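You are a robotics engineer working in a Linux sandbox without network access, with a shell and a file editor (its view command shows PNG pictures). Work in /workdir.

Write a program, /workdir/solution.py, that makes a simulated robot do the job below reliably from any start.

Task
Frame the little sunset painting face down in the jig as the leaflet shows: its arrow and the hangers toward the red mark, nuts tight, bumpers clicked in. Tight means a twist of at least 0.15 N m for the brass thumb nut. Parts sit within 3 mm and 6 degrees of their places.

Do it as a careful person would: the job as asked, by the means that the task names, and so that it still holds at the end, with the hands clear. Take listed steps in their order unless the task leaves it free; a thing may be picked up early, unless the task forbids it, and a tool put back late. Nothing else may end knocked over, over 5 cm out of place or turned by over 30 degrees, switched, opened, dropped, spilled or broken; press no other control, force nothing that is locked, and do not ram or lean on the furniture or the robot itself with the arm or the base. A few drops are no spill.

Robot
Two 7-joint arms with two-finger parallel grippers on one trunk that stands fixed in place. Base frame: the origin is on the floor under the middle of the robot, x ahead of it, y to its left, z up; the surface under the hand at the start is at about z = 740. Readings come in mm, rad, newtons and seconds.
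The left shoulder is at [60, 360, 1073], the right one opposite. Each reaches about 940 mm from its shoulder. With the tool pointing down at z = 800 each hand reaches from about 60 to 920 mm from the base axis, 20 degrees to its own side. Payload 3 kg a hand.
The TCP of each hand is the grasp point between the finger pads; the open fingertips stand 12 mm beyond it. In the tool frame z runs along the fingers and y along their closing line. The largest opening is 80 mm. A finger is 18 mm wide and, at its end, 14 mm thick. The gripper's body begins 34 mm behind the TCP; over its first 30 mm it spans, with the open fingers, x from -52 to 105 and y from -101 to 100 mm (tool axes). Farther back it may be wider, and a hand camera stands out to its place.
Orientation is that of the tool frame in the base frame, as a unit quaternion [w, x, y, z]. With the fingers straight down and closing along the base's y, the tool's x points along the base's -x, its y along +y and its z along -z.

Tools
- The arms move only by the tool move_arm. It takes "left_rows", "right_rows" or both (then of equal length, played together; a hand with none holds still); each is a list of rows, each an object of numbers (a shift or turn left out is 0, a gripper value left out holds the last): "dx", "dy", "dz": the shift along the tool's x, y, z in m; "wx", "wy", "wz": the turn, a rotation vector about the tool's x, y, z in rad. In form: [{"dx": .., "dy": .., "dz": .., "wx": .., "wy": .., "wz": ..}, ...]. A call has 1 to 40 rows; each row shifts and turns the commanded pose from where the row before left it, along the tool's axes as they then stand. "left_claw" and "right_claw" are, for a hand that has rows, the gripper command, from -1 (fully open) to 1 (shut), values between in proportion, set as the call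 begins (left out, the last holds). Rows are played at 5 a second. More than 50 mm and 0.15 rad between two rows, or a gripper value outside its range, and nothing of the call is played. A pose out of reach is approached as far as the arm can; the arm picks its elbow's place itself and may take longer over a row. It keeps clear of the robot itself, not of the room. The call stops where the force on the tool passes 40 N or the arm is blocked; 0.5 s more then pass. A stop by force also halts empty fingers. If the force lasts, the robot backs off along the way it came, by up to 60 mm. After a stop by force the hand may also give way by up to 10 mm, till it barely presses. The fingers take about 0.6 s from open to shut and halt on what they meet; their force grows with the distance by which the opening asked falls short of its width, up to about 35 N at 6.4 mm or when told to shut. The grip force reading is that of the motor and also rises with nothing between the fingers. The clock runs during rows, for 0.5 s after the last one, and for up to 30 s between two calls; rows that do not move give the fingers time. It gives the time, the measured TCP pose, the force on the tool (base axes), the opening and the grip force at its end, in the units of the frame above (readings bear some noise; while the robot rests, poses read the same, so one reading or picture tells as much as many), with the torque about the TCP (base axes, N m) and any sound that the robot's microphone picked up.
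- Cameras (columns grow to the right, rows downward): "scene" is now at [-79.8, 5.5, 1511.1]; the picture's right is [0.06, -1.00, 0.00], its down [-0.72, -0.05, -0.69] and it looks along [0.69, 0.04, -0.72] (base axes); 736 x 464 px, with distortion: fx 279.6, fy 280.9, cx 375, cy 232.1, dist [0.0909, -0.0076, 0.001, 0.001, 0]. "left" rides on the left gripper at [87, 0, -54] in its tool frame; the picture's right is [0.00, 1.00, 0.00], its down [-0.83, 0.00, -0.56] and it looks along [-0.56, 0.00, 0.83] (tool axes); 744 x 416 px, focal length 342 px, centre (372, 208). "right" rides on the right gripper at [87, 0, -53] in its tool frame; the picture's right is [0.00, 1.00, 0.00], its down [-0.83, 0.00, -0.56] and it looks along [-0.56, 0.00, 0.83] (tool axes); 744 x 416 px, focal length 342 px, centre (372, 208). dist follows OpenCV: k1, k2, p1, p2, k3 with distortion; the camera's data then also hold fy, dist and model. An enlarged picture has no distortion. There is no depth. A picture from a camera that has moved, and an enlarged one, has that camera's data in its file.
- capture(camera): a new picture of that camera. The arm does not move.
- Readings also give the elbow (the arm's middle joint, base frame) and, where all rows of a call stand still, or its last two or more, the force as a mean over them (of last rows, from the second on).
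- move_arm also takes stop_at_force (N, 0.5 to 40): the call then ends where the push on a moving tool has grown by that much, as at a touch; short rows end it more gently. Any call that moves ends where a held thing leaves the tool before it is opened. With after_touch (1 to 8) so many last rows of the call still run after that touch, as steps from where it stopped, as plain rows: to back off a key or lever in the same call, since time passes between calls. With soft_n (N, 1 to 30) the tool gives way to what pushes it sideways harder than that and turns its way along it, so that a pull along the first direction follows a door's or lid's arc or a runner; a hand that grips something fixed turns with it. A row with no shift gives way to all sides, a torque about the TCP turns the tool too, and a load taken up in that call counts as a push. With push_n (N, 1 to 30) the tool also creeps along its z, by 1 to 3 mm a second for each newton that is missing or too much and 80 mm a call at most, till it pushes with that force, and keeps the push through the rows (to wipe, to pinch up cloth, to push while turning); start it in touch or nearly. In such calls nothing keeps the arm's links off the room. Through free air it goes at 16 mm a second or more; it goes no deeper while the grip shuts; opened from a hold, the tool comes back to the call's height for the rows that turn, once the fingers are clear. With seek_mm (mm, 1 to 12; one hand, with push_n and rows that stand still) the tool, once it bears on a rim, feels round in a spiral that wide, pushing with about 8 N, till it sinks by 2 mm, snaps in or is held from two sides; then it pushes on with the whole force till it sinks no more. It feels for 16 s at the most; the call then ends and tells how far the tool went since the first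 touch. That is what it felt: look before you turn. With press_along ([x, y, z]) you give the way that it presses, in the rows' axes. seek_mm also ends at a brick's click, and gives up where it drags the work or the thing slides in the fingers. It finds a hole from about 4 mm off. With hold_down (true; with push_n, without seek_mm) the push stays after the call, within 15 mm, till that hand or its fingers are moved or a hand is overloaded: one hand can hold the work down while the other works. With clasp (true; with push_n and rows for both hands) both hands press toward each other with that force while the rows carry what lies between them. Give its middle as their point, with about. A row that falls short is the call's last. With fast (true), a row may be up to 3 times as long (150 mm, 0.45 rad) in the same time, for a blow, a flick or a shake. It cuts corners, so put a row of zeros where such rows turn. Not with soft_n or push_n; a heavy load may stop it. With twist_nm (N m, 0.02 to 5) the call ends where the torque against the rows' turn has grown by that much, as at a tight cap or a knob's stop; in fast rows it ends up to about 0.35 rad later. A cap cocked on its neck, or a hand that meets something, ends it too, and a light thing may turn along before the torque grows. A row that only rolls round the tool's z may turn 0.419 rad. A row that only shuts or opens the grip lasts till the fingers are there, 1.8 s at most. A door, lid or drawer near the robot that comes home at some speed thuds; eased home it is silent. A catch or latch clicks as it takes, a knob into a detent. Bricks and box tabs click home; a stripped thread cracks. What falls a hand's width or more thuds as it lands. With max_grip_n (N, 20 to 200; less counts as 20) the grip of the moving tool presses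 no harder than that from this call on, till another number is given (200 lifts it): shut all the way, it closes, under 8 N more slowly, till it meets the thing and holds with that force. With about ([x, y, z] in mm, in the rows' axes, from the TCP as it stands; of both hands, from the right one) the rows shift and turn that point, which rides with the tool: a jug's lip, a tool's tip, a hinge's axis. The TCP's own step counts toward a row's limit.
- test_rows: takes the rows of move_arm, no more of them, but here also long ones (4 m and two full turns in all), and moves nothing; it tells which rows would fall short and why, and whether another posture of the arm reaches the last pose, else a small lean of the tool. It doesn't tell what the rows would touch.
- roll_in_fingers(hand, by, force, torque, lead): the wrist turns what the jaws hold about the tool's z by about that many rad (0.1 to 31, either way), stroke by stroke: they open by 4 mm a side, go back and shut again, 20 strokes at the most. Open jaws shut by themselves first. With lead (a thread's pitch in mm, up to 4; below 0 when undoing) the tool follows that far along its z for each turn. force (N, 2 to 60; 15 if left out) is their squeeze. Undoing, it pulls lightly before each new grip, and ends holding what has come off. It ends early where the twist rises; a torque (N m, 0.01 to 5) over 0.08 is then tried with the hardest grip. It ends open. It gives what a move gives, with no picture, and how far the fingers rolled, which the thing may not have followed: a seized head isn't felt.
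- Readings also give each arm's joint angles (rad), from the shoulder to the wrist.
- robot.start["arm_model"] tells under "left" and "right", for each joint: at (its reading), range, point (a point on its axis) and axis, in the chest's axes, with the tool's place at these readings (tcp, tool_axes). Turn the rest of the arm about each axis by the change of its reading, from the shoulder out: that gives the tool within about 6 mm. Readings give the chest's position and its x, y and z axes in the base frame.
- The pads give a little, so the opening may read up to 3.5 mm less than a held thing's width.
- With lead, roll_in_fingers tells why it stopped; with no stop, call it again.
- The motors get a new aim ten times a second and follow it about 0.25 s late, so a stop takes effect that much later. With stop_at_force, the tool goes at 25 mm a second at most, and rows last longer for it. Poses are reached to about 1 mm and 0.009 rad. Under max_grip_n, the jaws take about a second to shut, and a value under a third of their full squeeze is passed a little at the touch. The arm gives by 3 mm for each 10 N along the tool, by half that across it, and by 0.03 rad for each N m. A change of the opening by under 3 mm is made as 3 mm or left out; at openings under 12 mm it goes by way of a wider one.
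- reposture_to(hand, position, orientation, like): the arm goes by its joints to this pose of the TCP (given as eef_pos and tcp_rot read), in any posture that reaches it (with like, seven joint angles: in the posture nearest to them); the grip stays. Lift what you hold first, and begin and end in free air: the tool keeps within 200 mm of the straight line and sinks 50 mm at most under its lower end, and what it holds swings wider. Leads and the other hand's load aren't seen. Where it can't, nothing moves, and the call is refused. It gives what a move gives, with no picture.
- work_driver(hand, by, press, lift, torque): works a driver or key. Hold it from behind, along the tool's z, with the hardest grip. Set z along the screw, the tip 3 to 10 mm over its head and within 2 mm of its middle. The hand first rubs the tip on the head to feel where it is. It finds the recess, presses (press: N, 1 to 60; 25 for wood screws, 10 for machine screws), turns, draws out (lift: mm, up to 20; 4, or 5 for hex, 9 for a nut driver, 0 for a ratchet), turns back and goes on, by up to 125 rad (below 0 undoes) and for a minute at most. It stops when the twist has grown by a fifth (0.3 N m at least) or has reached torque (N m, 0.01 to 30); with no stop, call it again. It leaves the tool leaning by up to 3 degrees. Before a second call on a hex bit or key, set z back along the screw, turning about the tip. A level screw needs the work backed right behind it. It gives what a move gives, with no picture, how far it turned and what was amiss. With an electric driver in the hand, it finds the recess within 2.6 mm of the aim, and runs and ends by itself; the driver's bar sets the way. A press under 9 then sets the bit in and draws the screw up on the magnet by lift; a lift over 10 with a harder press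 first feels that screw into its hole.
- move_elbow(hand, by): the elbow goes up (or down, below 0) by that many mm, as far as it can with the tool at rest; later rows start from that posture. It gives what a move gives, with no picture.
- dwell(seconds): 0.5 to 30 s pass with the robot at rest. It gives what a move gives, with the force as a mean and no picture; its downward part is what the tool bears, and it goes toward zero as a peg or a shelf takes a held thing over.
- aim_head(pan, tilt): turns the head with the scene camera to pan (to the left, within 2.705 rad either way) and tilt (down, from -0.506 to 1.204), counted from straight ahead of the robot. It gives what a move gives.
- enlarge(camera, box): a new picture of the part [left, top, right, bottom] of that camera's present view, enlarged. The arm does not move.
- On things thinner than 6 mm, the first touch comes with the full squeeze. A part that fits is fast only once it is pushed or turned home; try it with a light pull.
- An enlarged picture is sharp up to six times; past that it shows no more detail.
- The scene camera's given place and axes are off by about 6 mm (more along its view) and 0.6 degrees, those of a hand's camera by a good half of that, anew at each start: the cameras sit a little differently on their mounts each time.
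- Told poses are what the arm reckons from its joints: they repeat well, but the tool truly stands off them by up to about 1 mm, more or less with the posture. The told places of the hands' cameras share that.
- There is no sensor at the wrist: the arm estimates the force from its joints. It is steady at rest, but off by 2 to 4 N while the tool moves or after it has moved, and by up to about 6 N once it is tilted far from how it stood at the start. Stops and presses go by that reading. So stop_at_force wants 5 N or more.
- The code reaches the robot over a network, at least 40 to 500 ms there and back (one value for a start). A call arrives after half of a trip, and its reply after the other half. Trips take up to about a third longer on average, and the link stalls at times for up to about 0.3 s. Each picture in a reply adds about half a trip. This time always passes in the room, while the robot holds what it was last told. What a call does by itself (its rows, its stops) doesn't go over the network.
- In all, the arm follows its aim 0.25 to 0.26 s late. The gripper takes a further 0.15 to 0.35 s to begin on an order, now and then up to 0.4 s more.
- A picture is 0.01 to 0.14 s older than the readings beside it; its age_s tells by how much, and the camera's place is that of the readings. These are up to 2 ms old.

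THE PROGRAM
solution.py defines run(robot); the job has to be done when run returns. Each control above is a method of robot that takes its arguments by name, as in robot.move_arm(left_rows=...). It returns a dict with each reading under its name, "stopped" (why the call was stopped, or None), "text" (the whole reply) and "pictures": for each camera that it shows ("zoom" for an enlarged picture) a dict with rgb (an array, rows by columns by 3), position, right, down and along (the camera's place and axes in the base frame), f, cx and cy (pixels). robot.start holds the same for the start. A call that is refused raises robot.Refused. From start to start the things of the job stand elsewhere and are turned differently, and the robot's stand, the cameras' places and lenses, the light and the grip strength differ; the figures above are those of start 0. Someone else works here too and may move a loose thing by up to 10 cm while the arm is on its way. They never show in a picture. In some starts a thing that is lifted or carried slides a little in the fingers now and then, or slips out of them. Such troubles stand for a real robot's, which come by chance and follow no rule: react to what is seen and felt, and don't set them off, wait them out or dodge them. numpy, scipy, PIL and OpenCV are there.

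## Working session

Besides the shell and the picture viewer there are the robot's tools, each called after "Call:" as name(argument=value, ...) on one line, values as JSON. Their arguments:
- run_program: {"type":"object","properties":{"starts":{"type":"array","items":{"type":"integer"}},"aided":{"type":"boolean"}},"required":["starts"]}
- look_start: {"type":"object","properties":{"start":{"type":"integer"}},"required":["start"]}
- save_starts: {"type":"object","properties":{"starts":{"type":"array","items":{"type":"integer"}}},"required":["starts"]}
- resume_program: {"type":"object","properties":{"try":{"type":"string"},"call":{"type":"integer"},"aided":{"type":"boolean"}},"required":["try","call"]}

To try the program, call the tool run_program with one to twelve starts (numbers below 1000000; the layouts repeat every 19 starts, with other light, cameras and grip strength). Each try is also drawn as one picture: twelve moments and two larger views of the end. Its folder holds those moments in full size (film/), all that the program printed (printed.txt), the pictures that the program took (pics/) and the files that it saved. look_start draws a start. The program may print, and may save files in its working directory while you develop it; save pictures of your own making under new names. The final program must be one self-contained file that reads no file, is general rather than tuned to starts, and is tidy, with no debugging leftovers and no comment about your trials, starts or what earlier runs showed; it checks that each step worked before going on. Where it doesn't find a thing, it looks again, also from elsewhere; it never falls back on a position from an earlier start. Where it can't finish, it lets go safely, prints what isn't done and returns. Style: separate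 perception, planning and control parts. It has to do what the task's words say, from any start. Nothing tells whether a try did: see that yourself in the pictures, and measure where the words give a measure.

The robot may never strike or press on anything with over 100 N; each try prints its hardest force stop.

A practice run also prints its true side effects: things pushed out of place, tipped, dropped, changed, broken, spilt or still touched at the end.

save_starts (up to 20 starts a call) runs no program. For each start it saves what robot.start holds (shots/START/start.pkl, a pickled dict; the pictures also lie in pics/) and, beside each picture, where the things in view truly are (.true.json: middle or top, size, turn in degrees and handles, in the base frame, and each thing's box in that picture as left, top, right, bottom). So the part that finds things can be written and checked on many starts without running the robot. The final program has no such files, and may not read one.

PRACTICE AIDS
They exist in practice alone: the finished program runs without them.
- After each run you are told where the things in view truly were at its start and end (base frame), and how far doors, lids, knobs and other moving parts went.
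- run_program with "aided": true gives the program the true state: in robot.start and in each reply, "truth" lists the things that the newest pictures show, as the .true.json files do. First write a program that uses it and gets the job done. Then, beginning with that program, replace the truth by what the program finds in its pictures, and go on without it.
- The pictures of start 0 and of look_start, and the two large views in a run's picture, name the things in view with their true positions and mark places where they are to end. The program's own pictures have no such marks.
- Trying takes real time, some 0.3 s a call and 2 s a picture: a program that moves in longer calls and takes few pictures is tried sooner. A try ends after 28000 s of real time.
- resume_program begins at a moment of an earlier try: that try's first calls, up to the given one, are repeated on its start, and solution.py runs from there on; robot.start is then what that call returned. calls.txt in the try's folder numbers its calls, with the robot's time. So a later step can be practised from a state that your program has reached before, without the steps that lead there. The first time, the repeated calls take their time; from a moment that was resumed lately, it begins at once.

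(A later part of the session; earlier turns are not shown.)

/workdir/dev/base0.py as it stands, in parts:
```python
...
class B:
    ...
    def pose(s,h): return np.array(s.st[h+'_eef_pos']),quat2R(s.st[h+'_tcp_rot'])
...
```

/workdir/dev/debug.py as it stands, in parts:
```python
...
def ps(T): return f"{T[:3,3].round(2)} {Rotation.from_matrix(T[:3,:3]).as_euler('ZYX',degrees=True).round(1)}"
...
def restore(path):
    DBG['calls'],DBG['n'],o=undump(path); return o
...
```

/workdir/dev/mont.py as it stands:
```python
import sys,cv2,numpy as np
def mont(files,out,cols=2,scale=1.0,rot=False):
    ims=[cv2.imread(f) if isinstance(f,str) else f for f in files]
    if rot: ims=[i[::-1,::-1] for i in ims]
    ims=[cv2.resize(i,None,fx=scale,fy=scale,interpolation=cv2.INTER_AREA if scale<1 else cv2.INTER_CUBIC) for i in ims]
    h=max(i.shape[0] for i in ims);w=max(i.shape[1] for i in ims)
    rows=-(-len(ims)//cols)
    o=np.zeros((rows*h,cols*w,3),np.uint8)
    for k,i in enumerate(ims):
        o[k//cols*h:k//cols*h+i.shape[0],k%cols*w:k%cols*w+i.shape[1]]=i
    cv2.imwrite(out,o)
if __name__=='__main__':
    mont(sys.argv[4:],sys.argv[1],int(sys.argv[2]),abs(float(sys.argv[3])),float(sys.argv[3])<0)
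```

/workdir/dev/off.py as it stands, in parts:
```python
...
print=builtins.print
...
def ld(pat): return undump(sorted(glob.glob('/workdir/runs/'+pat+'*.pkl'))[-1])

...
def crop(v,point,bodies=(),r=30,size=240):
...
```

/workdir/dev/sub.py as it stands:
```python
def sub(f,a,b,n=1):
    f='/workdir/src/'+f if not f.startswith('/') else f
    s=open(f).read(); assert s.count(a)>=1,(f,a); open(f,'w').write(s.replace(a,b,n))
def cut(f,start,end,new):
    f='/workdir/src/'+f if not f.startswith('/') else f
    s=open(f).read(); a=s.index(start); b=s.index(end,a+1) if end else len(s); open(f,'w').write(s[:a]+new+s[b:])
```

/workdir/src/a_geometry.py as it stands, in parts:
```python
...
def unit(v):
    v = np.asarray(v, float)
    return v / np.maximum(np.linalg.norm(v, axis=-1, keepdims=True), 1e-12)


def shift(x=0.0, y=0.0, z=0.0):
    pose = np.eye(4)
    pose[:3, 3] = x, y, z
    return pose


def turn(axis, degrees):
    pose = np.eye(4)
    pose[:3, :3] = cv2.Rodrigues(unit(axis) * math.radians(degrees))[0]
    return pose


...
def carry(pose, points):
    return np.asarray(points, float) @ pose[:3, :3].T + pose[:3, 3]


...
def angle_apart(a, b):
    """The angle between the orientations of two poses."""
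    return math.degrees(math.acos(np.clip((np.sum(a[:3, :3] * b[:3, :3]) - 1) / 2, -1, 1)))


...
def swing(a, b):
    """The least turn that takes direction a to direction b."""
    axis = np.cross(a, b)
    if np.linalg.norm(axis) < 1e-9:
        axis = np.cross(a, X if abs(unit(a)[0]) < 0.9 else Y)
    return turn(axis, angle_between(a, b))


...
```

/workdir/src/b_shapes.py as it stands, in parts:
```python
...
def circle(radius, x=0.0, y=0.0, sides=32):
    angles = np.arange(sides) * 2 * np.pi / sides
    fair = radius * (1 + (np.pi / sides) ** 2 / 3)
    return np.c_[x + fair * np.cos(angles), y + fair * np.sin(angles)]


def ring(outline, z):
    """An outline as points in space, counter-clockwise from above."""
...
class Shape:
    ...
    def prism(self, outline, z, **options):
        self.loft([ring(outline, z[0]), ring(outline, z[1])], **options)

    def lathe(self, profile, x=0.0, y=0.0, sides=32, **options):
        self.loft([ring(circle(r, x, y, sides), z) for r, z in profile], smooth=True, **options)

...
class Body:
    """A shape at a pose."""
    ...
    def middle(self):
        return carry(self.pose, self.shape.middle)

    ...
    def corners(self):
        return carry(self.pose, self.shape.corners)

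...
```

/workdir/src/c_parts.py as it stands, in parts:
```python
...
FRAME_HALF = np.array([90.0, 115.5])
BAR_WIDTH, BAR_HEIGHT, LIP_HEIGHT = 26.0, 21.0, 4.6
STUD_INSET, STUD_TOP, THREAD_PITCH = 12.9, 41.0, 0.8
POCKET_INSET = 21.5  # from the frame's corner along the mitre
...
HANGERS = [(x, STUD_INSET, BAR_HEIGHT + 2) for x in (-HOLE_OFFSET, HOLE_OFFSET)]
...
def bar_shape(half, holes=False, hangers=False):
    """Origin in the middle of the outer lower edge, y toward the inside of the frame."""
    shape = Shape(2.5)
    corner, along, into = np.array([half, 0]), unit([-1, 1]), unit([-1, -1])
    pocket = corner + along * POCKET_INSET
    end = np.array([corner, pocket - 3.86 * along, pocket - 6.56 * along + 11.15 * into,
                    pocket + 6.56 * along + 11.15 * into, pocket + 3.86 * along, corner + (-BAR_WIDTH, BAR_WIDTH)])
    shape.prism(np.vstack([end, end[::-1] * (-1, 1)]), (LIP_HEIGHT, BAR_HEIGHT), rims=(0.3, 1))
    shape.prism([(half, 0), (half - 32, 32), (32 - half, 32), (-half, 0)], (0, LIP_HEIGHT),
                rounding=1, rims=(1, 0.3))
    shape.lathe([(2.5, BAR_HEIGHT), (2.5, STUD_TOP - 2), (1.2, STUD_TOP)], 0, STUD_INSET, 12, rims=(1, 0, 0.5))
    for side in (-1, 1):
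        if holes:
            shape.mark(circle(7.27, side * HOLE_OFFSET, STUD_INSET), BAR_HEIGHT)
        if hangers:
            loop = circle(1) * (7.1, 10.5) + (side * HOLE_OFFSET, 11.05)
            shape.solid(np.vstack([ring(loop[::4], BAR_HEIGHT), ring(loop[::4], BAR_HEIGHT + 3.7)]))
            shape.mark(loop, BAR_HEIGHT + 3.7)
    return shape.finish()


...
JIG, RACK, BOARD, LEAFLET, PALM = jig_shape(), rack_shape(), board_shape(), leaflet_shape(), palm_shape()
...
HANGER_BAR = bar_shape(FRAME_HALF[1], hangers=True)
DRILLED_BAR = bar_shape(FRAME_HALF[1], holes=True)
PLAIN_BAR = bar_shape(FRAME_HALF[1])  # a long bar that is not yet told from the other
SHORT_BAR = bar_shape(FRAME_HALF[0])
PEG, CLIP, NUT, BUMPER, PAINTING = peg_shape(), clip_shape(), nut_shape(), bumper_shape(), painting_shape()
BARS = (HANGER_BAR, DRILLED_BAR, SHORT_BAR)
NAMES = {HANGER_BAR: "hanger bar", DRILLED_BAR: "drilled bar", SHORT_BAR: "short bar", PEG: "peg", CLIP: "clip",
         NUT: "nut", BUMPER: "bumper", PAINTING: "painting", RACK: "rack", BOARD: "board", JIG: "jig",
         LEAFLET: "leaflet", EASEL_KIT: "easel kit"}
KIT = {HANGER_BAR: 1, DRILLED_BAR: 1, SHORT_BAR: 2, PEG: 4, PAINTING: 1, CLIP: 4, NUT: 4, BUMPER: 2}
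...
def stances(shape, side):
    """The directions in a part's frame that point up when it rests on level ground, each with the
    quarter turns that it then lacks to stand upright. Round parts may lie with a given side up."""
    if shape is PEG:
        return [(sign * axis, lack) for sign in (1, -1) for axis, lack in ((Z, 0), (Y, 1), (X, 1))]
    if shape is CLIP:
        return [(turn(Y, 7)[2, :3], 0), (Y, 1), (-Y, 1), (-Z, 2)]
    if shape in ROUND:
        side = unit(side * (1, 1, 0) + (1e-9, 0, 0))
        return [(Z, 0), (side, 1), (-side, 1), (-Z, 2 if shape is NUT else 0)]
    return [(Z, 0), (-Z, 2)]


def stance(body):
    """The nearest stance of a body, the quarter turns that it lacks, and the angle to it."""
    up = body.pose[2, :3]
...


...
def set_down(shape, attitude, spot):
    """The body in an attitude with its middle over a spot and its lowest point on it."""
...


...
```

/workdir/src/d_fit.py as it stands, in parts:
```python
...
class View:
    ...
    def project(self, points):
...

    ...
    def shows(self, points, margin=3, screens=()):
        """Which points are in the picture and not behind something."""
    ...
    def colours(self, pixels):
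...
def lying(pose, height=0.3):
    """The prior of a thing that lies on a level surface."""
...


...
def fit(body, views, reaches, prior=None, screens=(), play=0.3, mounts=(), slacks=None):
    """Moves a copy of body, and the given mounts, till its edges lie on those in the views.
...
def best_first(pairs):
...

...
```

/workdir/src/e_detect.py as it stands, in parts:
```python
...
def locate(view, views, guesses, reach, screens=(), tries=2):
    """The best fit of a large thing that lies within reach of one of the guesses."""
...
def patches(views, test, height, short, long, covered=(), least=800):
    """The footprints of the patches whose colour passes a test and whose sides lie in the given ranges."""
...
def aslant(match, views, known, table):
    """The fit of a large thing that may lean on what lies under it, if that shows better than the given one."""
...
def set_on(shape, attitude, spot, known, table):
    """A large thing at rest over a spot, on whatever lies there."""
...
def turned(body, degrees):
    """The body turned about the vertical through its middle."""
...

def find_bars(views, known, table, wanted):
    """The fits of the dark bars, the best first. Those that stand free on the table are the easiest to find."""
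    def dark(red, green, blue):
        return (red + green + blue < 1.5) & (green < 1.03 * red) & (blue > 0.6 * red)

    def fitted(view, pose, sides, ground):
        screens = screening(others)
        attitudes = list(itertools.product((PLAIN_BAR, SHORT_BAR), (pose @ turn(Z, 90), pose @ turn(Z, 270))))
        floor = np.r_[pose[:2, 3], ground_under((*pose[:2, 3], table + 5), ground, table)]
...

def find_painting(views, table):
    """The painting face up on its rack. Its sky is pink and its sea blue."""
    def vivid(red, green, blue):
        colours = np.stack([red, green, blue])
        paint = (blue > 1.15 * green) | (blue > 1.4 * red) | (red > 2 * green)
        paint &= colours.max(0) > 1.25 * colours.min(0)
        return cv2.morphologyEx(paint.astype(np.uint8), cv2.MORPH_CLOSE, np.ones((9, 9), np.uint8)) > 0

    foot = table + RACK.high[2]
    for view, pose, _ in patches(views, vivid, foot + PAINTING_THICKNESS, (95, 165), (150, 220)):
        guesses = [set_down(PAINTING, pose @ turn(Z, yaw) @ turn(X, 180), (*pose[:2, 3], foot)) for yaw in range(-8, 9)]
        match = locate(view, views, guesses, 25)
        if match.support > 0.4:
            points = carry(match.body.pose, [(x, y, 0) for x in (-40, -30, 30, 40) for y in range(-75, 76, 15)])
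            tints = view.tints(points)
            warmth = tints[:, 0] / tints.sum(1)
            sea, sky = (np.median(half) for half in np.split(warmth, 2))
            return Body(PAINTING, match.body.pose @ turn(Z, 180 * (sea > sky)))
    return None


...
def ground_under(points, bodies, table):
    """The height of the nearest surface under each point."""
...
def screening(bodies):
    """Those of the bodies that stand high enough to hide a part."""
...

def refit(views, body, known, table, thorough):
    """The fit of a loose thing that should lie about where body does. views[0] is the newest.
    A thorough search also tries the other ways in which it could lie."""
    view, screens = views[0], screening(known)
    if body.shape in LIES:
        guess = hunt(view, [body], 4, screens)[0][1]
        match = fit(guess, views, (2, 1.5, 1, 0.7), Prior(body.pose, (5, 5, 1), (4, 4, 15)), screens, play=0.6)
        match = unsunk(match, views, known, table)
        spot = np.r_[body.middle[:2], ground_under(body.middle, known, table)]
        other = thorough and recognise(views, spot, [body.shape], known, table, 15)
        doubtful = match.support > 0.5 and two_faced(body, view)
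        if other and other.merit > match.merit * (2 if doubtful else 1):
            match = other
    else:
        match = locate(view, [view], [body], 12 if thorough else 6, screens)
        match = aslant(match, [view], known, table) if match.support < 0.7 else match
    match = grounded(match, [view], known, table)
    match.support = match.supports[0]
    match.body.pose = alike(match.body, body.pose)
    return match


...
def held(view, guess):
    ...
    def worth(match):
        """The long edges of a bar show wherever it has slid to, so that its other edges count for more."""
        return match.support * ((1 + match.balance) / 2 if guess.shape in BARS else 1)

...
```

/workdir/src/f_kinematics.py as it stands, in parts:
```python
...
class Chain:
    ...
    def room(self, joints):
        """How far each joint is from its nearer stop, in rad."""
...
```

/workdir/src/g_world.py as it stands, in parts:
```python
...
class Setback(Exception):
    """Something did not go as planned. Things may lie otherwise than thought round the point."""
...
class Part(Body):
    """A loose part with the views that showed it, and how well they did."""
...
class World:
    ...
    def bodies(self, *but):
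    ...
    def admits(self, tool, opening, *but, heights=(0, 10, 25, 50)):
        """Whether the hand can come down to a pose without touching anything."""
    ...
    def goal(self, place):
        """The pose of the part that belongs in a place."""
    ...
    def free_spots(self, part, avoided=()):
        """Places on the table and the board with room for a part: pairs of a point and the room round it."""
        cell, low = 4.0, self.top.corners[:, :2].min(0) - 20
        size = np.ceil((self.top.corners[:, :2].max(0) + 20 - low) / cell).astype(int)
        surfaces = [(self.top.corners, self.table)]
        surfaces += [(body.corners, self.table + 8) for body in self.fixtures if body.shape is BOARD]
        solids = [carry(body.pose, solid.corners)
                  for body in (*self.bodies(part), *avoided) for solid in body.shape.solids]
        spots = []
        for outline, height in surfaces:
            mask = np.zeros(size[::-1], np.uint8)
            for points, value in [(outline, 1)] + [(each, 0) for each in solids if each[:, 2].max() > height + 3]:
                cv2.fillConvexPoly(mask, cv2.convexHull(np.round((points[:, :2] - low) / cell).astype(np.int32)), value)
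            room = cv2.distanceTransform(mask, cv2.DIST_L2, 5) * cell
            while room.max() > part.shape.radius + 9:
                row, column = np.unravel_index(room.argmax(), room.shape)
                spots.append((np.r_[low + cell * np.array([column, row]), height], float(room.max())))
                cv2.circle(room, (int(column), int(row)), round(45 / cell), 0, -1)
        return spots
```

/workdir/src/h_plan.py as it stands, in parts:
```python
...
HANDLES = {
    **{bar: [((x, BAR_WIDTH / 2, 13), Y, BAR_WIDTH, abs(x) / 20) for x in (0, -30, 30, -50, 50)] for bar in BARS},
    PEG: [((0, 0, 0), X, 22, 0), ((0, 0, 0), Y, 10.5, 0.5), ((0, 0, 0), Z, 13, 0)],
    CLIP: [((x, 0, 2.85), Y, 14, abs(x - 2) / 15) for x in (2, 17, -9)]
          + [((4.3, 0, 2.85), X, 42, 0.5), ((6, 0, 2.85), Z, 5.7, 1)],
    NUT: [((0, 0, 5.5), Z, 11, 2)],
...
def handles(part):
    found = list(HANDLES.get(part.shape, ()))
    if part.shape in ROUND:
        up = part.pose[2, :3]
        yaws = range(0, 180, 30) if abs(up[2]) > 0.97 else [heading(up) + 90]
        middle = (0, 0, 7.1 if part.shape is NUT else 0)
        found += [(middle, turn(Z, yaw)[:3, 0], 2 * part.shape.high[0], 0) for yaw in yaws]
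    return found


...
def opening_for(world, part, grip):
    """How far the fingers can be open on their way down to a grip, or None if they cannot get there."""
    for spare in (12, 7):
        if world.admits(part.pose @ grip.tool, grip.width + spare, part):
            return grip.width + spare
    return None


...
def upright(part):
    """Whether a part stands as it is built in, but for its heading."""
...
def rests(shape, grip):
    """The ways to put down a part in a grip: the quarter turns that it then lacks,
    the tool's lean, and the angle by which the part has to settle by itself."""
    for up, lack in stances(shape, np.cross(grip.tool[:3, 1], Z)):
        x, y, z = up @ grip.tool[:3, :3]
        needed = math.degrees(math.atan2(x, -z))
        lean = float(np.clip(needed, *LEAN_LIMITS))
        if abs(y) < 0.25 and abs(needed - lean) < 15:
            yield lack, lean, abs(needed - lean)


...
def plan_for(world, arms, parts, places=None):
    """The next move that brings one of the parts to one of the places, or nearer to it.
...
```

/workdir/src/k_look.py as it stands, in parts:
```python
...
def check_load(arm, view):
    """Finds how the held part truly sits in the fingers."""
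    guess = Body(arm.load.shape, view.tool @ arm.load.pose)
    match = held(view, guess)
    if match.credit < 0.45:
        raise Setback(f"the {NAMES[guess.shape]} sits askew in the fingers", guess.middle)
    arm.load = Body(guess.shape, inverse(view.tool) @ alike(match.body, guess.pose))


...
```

```bash
cd /workdir && cat > /tmp/e4.py <<'E'
exec(open('/workdir/dev/sub.py').read())
# held: large tilts are unlikely
sub('e_detect.py','''        """The long edges of a bar show wherever it has slid to, so that its other edges count for more."""
        return match.support * ((1 + match.balance) / 2 if guess.shape in BARS else 1)''','''        """A large turn is unlikely. A bar's long edges show wherever it has slid to, so its others count for more."""
        evenness = (1 + match.balance) / 2 if guess.shape in BARS else 1
        return match.support * evenness - angle_apart(match.body.pose, guess.pose) / 200''')
# nut face
sub('e_detect.py','''def refit(views''','''def wrong_way_up(body, view):
    """Whether a body is a nut that lies flat with its other face up. The boss shows as rings round the hole."""
    if body.shape is not NUT or abs(body.pose[2, 2]) < 0.95:
        return False
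    top = body.corners[:, 2].max()
    points = np.array([ring(circle(radius, *body.middle[:2], 24), top) for radius in np.arange(4, 8.1, 0.5)])
    shades = view.colours(view.project(points)).mean(2)
    ringed = np.median(np.abs(np.diff(shades, axis=0)).max(0) / (shades.mean(0) + 25)) > 0.08
    return ringed != (body.pose[2, 2] < 0)


def refit(views''')
sub('e_detect.py','''            match = other
    else:
''','''            match = other
        if thorough and wrong_way_up(match.body, view):
            guess = set_down(NUT, match.body.pose @ turn(X, 180), np.r_[match.body.middle[:2], spot[2]])
            match = fit(guess, views, (3, 2, 1.5, 1, 0.7), lying(guess.pose), screens, play=0.6)
    else:
''')
sub('k_look.py','''    if match.credit < 0.45:
        raise Setback(f"the {NAMES[guess.shape]} sits''','''    if match.credit < 0.45 or match.body.pose[2, 2] > 0 and wrong_way_up(match.body, view):
        raise Setback(f"the {NAMES[guess.shape]} sits''')
# bars on their side
sub('c_parts.py','''    return [(Z, 0), (-Z, 2)]
''','''    if shape is PAINTING:
        return [(Z, 0), (-Z, 2)]
    return [(Z, 0), (Y, 1), (-unit([0, BAR_HEIGHT - LIP_HEIGHT, LIP_WIDTH]), 1)]
''')
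sub('c_parts.py','BAR_WIDTH, BAR_HEIGHT, LIP_HEIGHT = 26.0, 21.0, 4.6','BAR_WIDTH, BAR_HEIGHT, LIP_WIDTH, LIP_HEIGHT = 26.0, 21.0, 6.0, 4.6')
sub('c_parts.py','STUD_INSET, STUD_TOP, THREAD_PITCH = 12.9, 41.0, 0.8','STUD_INSET, STUD_TOP, STUD_WIDTH, THREAD_PITCH = 12.9, 41.0, 5.0, 0.8')
sub('c_parts.py','''    shape.prism([(half, 0), (half - 32, 32), (32 - half, 32), (-half, 0)], (0, LIP_HEIGHT),
                rounding=1, rims=(1, 0.3))
    shape.lathe([(2.5, BAR_HEIGHT), (2.5, STUD_TOP - 2), (1.2, STUD_TOP)], 0, STUD_INSET, 12, rims=(1, 0, 0.5))
''','''    face, radius = BAR_WIDTH + LIP_WIDTH, STUD_WIDTH / 2
    shape.prism([(half, 0), (half - face, face), (face - half, face), (-half, 0)], (0, LIP_HEIGHT),
                rounding=1, rims=(1, 0.3))
    shape.lathe([(radius, BAR_HEIGHT), (radius, STUD_TOP - 2), (1.2, STUD_TOP)], 0, STUD_INSET, 12, rims=(1, 0, 0.5))
''')
cut('e_detect.py','def find_bars(','def find_painting(','''def fit_bar(view, views, patch, sides, up, ground, known, table):
    """The fit of a bar that lies along a dark patch on some ground, with a given direction of it up."""
    attitudes = [(shape, patch @ turn(Z, yaw) @ swing(up, Z)) for shape in (PLAIN_BAR, SHORT_BAR) for yaw in (90, 270)]
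    floor = np.r_[patch[:2, 3], ground_under((*patch[:2, 3], table + 5), ground, table)]
    guesses = [set_down(shape, attitude, floor) for shape, attitude in attitudes]
    guesses += [set_on(shape, attitude, patch[:3, 3], ground, table) for shape, attitude in attitudes if ground]
    guesses = [turned(guess, yaw) for guess in guesses for yaw in np.arange(-9, 10, 1.5)]
    match = locate(view, views, guesses, max(sides[0] / 2, abs(230 - sides[1]) / 2) + 8, screening(known), tries=4)
    match = aslant(match, views, known, table) if 0.15 < match.support < 0.65 else match
    return named_bar(match, views, known) if match.support > 0.35 else match


def find_bars(views, known, table, wanted):
    """The fits of the dark bars, the best first. Those that stand free on the table are the easiest to find."""
    def dark(red, green, blue):
        return (red + green + blue < 1.5) & (green < 1.03 * red) & (blue > 0.6 * red)

    def fitted(view, patch, sides, ground):
        matches = []
        for up, lack in stances(PLAIN_BAR, Z):
            if not matches or matches[0][0] < 0.65:
                match = fit_bar(view, views, patch, sides, up, ground, others, table)
                matches.append((match.support * (match.balance > 0.6) - 0.1 * lack, match))
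        return best_first(matches)[0]

    bars, others = [], list(known)
    leaflets = [body for body in known if body.shape is LEAFLET]
    for widest, height, flats in ((70, 10, (JIG, BOARD)), (130, 10, (JIG, BOARD)), (90, 25, ())):
        for view in views if any(sum(body.shape is shape for body in others) < KIT[shape] for shape in BARS) else ():
            covered = screening(others) + [body for body in known if body.shape in flats]
            for _, patch, sides in patches([view], dark, table + height, (15, widest), (90, 330), covered):
                if wanted(patch[:3, 3]) and view.shows(patch[None, :3, 3], screens=leaflets)[0]:
                    score, match = fitted(view, patch, sides, () if flats else others)
                    if score > 0.45 and wanted(match.body.middle) and not any(map(match.body.overlaps, others)):
                        bars.append(match)
                        others.append(match.body)
    return sorted(bars, key=lambda match: -match.support)


def named_bar(match, views, known):
    """Tells the bars apart: the short ones by their ends, the long ones by the brass of the hangers.
    These hardly show on a bar that lies on its side, which then is the one not known to be elsewhere."""
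    other, screens = PLAIN_BAR if match.body.shape is SHORT_BAR else SHORT_BAR, screening(known)
    poses = [match.body.pose @ shift(side * np.ptp(FRAME_HALF)) for side in (-1, 1)]
    match = max([match] + [fit(Body(other, pose), views, (3, 2, 1.5, 1), lying(pose, 1), screens) for pose in poses],
                key=lambda each: each.support)
    if match.body.shape is PLAIN_BAR:
        points = carry(match.body.pose, np.vstack([ring(circle(5, x, y, 8), z) for x, y, z in HANGERS]))
        tints = np.vstack([view.tints(points[view.shows(points)]) for view in views])
        brass = np.sum(tints[:, 2] < 0.6 * tints[:, 1]) > 0.4 * len(tints)
        if stance(match.body)[1]:
            brass = not any(body.shape is HANGER_BAR for body in known)
        match.body.shape = HANGER_BAR if brass else DRILLED_BAR
    return match


''')
sub('h_plan.py','''    found = list(HANDLES.get(part.shape, ()))
''','''    found = list(HANDLES.get(part.shape, ()))
    if part.shape in BARS and not upright(part):
        found += [((0, STUD_INSET, STUD_TOP - back), X, STUD_WIDTH, 2 - back / 6) for back in (11, 8, 5)]
''')
sub('h_plan.py','''    for spare in (12, 7):
        if world.admits(part.pose @ grip.tool, grip.width + spare, part):''','''    but = [] if grip.width == STUD_WIDTH else [part]
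    for spare in (12, 7):
        if world.admits(part.pose @ grip.tool, grip.width + spare, *but):''')
sub('h_plan.py','abs(needed - lean) < 15:','abs(needed - lean) < (40 if shape in BARS else 15):')
sub('g_world.py','while room.max() > part.shape.radius + 9:','while room.max() > min(part.shape.radius, 45) + 9:')
E
python3 /tmp/e4.py; cat > /tmp/t11.py <<'E'
exec(open('/workdir/dev/off.py').read())
crew=restore('/workdir/runs/045_start135/ck_survey.pkl'); w=crew.world
for sh,pl in ((HANGER_BAR,0),(DRILLED_BAR,2)): w.built['bar',pl]=Body(sh,w.goal(('bar',pl)))
w.loose=[p for p in w.loose if p.shape not in BARS]
V=[ld(f'045_start135/d{n:03d}')[0] for n in (18,19)]
_fb=fit_bar
def fit_bar(*a):
    m=_fb(*a); print('  fit',a[4].round(1),NAMES.get(m.body.shape),m.body.middle.round(),round(m.support,2),round(m.balance,2)); return m
t=time.time(); r=find_bars(V,w.bodies(),w.table,lambda p:np.linalg.norm(p[:2]-(737,379))<265); print(time.time()-t,[(ps(m.body.pose),m.support) for m in r])
cv2.imwrite('/tmp/a.png',np.hstack([crop(v,r[-1].body.middle if stance(r[-1].body)[1] else r[0].body.middle,[m.body for m in r],110,700) for v in V]))
for m in r: w.loose.append(Part(m.body.shape,m.body.pose))
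p=[p for p in w.loose if p.shape is SHORT_BAR and stance(p)[1]][0]
t=time.time(); plan=plan_for(w,crew.arms,[p],[('bar',3)]); print(time.time()-t,plan.arm.side,plan.grip.width,plan.opening,ps(plan.grip.tool),ps(p.pose@plan.grip.tool),ps(plan.goal),stance(Body(p.shape,plan.goal)))
crew2=restore('/workdir/runs/045_start139/ck_clips.pkl'); w=crew2.world; w.loose=[]
for n in (168,169,173):
    v,(b,)=ld(f'045_start139/d{n:03d}')
    for c in (b,Body(NUT,b.pose@shift(z=11)@turn(X,180))):
        m=refit([v],c,w.bodies(),w.table,True); print(n,round(c.pose[2,2]),'->',round(m.body.pose[2,2],2),m.body.middle.round(1),round(m.support,2))
E
python3 /tmp/t11.py
```

```text
  fit [0. 0. 1.] short bar [732. 551. 759.] 0.76 0.93
  fit [0. 0. 1.] short bar [759. 311. 751.] 0.52 0.16
  fit [0. 1. 0.] drilled bar [731. 315. 756.] 0.61 0.47
  fit [-0.  -0.9 -0.3] short bar [733. 312. 750.] 0.78 1.0
3.6747798919677734 [('[739.67 299.77 771.67] [  29.4    0.  -110.1]', np.float64(0.7813752052902266)), ('[725.82 536.68 738.36] [-23.1   0.    0. ]', np.float64(0.7564933120669983))]Traceback (most recent call last):
  File "/tmp/t11.py", line 13, in <module>
    t=time.time(); plan=plan_for(w,crew.arms,[p],[('bar',3)]); print(time.time()-t,plan.arm.side,plan.grip.width,plan.opening,ps(plan.grip.tool),ps(p.pose@plan.grip.tool),ps(plan.goal),stance(Body(p.shape,plan.goal)))
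                        ~~~~~~~~^^^^^^^^^^^^^^^^^^^^^^^^^^^^^
  File "/workdir/src/h_plan.py", line 332, in plan_for
    raise Setback(f"neither hand gets at the {NAMES[parts[0].shape]}", parts[0].middle)
Setback: neither hand gets at the short bar
```

View /tmp/a.png

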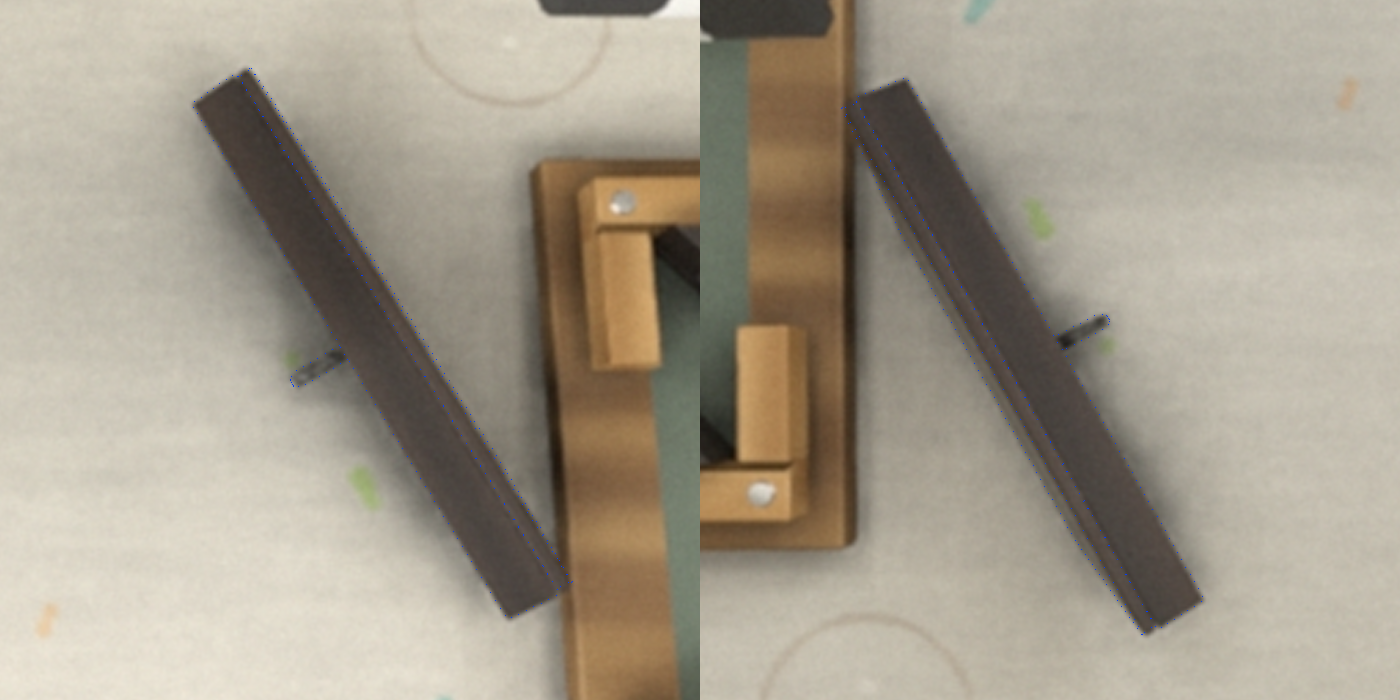

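```bash
cd /workdir && ls && ls src dev && wc -l src/* && cat /tmp/t11.py && cat dev/off.py
```

```text
dev
old
pics
runs
shots
solution.py
src
start0
survey.py
survey.txt
dev:
ba.py
base0.py
build.sh
cal17.pkl
cal4.pkl
collect1.py
collect2.py
debug.py
dry.py
lib.py
lint.py
m.py
m_bar.py
m_fing.py
m_jig.py
m_jig2.py
m_nut.py
m_small.py
measure.py
mont.py
off.py
stock
sub.py
t_small.py
x1.py
x10.py
x11.py
x12.py
x13.py
x14.py
x2.py
x3.py
x4.py
x5.py
x6.py
x7.py
x8.py
x9.py
x_survey.py
xs.py

src:
a_geometry.py
b_shapes.py
c_parts.py
d_fit.py
e_detect.py
f_kinematics.py
g_world.py
h_plan.py
i_arm.py
j_crew.py
k_look.py
l_skills.py
m_job.py
   115 src/a_geometry.py
   202 src/b_shapes.py
   237 src/c_parts.py
   303 src/d_fit.py
   514 src/e_detect.py
    76 src/f_kinematics.py
   148 src/g_world.py
   436 src/h_plan.py
   196 src/i_arm.py
    71 src/j_crew.py
   209 src/k_look.py
   366 src/l_skills.py
   112 src/m_job.py
  2985 total
exec(open('/workdir/dev/off.py').read())
crew=restore('/workdir/runs/045_start135/ck_survey.pkl'); w=crew.world
for sh,pl in ((HANGER_BAR,0),(DRILLED_BAR,2)): w.built['bar',pl]=Body(sh,w.goal(('bar',pl)))
w.loose=[p for p in w.loose if p.shape not in BARS]
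V=[ld(f'045_start135/d{n:03d}')[0] for n in (18,19)]
_fb=fit_bar
def fit_bar(*a):
    m=_fb(*a); print('  fit',a[4].round(1),NAMES.get(m.body.shape),m.body.middle.round(),round(m.support,2),round(m.balance,2)); return m
t=time.time(); r=find_bars(V,w.bodies(),w.table,lambda p:np.linalg.norm(p[:2]-(737,379))<265); print(time.time()-t,[(ps(m.body.pose),m.support) for m in r])
cv2.imwrite('/tmp/a.png',np.hstack([crop(v,r[-1].body.middle if stance(r[-1].body)[1] else r[0].body.middle,[m.body for m in r],110,700) for v in V]))
for m in r: w.loose.append(Part(m.body.shape,m.body.pose))
p=[p for p in w.loose if p.shape is SHORT_BAR and stance(p)[1]][0]
t=time.time(); plan=plan_for(w,crew.arms,[p],[('bar',3)]); print(time.time()-t,plan.arm.side,plan.grip.width,plan.opening,ps(plan.grip.tool),ps(p.pose@plan.grip.tool),ps(plan.goal),stance(Body(p.shape,plan.goal)))
crew2=restore('/workdir/runs/045_start139/ck_clips.pkl'); w=crew2.world; w.loose=[]
for n in (168,169,173):
    v,(b,)=ld(f'045_start139/d{n:03d}')
    for c in (b,Body(NUT,b.pose@shift(z=11)@turn(X,180))):
        m=refit([v],c,w.bodies(),w.table,True); print(n,round(c.pose[2,2]),'->',round(m.body.pose[2,2],2),m.body.middle.round(1),round(m.support,2))
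import sys,glob
sys.path.insert(0,'/workdir/dev')
from mont import mont
for f in sorted(glob.glob('/workdir/src/[a-z]_*.py'))+['/workdir/dev/debug.py']: exec(compile(open(f).read(),f,'exec'),globals())
print=builtins.print
class _U(_U):
    def find_class(s,m,n): return globals()[n] if m in('<run_path>','__main__') else super().find_class(m,n)
def ld(pat): return undump(sorted(glob.glob('/workdir/runs/'+pat+'*.pkl'))[-1])

import json
def srun(s): return sorted(d for d in glob.glob(f'/workdir/runs/03[234]_start{s}'))[-1]
def load_views(d,crew,opening=80):
    out={}
    for f in sorted(glob.glob(d+'/pics/*.json')):
        n=os.path.basename(f)[:-5]
        if 'scene' in n or n.startswith('000') or 'zoom' in n: continue
        p=json.load(open(f)); p['rgb']=cv2.imread(f[:-5]+'.png')[:,:,::-1]
        out[n]=View(p,(crew.left if 'left' in n else crew.right).mount,opening)
    return out
def survey_of(s):
    d=srun(s); crew=restore(d+'/ck_survey.pkl'); return crew,load_views(d,crew)
import re
def truth(s):
    t=open('/workdir/survey.txt').read().split('== start ')[s+1]; out=[]
    for l in t.split('\n')[1:]:
        m=re.match(r'\s+(.*?) \[(.*?)\] \[.*?\] (\S+) (\S+)',l)
        if m:
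            n=m[1]; sh=next(v for k,v in (('nut',NUT),('drilled',DRILLED_BAR),('hanger',HANGER_BAR),('short',SHORT_BAR),('painting',PAINTING),('clip',CLIP),('peg',PEG)) if k in n)
            out.append((sh,np.array(eval(m[2])),float(m[3]),float(m[4])))
    return out
def survey_views(s):
    crew,V=survey_of(s); V=list(V.values())
    n=14+(s==3)+0; 
    return crew,V
def compare(w,s):
    left=[p for p in w.loose]; out=[]
    for sh,m,yaw,tilt in truth(s):
        c=[p for p in left if p.shape is sh and np.linalg.norm((p.middle-m)[:2])<6]
        if c:
            left.remove(c[0])
            if c[0].support<0.62: out.append(f"weak {NAMES[sh]}{m} {c[0].support:.2f}")
        else: out.append(f"MISSED {NAMES[sh]}{m}")
    J=inverse(w.jig.pose)
    return out,' '.join(f"{NAMES[p.shape][:2]}{p.support*100:.0f}@{carry(J,p.middle)[:2].round().astype(int)}" for p in left)
def restock(s):
    crew,V=survey_of(s); V=list(V.values()); w=crew.world; J=inverse(w.jig.pose)
    V=V[1:] if s==16 else V
    V=[V[0]]+V[2:14]
    tops=[v for v in V[1:] if v.pose[2,2]<-0.85]; slants=[v for v in V if v not in tops]
    w.loose=[]; w.fixtures=[b for b in w.fixtures if b.shape in (JIG,LEAFLET)]+[find_easel_kit(tops,w.jig)]
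    take_stock(w,tops+slants,w.about_jig)
    w.span_table()
    return crew,tops+slants
def crop(v,point,bodies=(),r=30,size=240):
    c=v.project(point); k=size/(2*r*v.scale(point)); M=np.c_[np.eye(2)*k,size/2-k*c]
    im=cv2.warpAffine(np.ascontiguousarray(v.rgb[:,:,::-1]),M,(size,size),flags=cv2.INTER_CUBIC).clip(0,255).astype(np.uint8)
    for i,b in enumerate(bodies):
        for p in Trace(v,b).pixels:
            x,y=np.round(k*(p-c)+size/2).astype(int)
            if 0<=x<size and 0<=y<size: im[y:y+1,x:x+1]=((255,60,0),(0,0,255),(0,200,0))[i%3]
    return np.ascontiguousarray(im[::-1,::-1])
```

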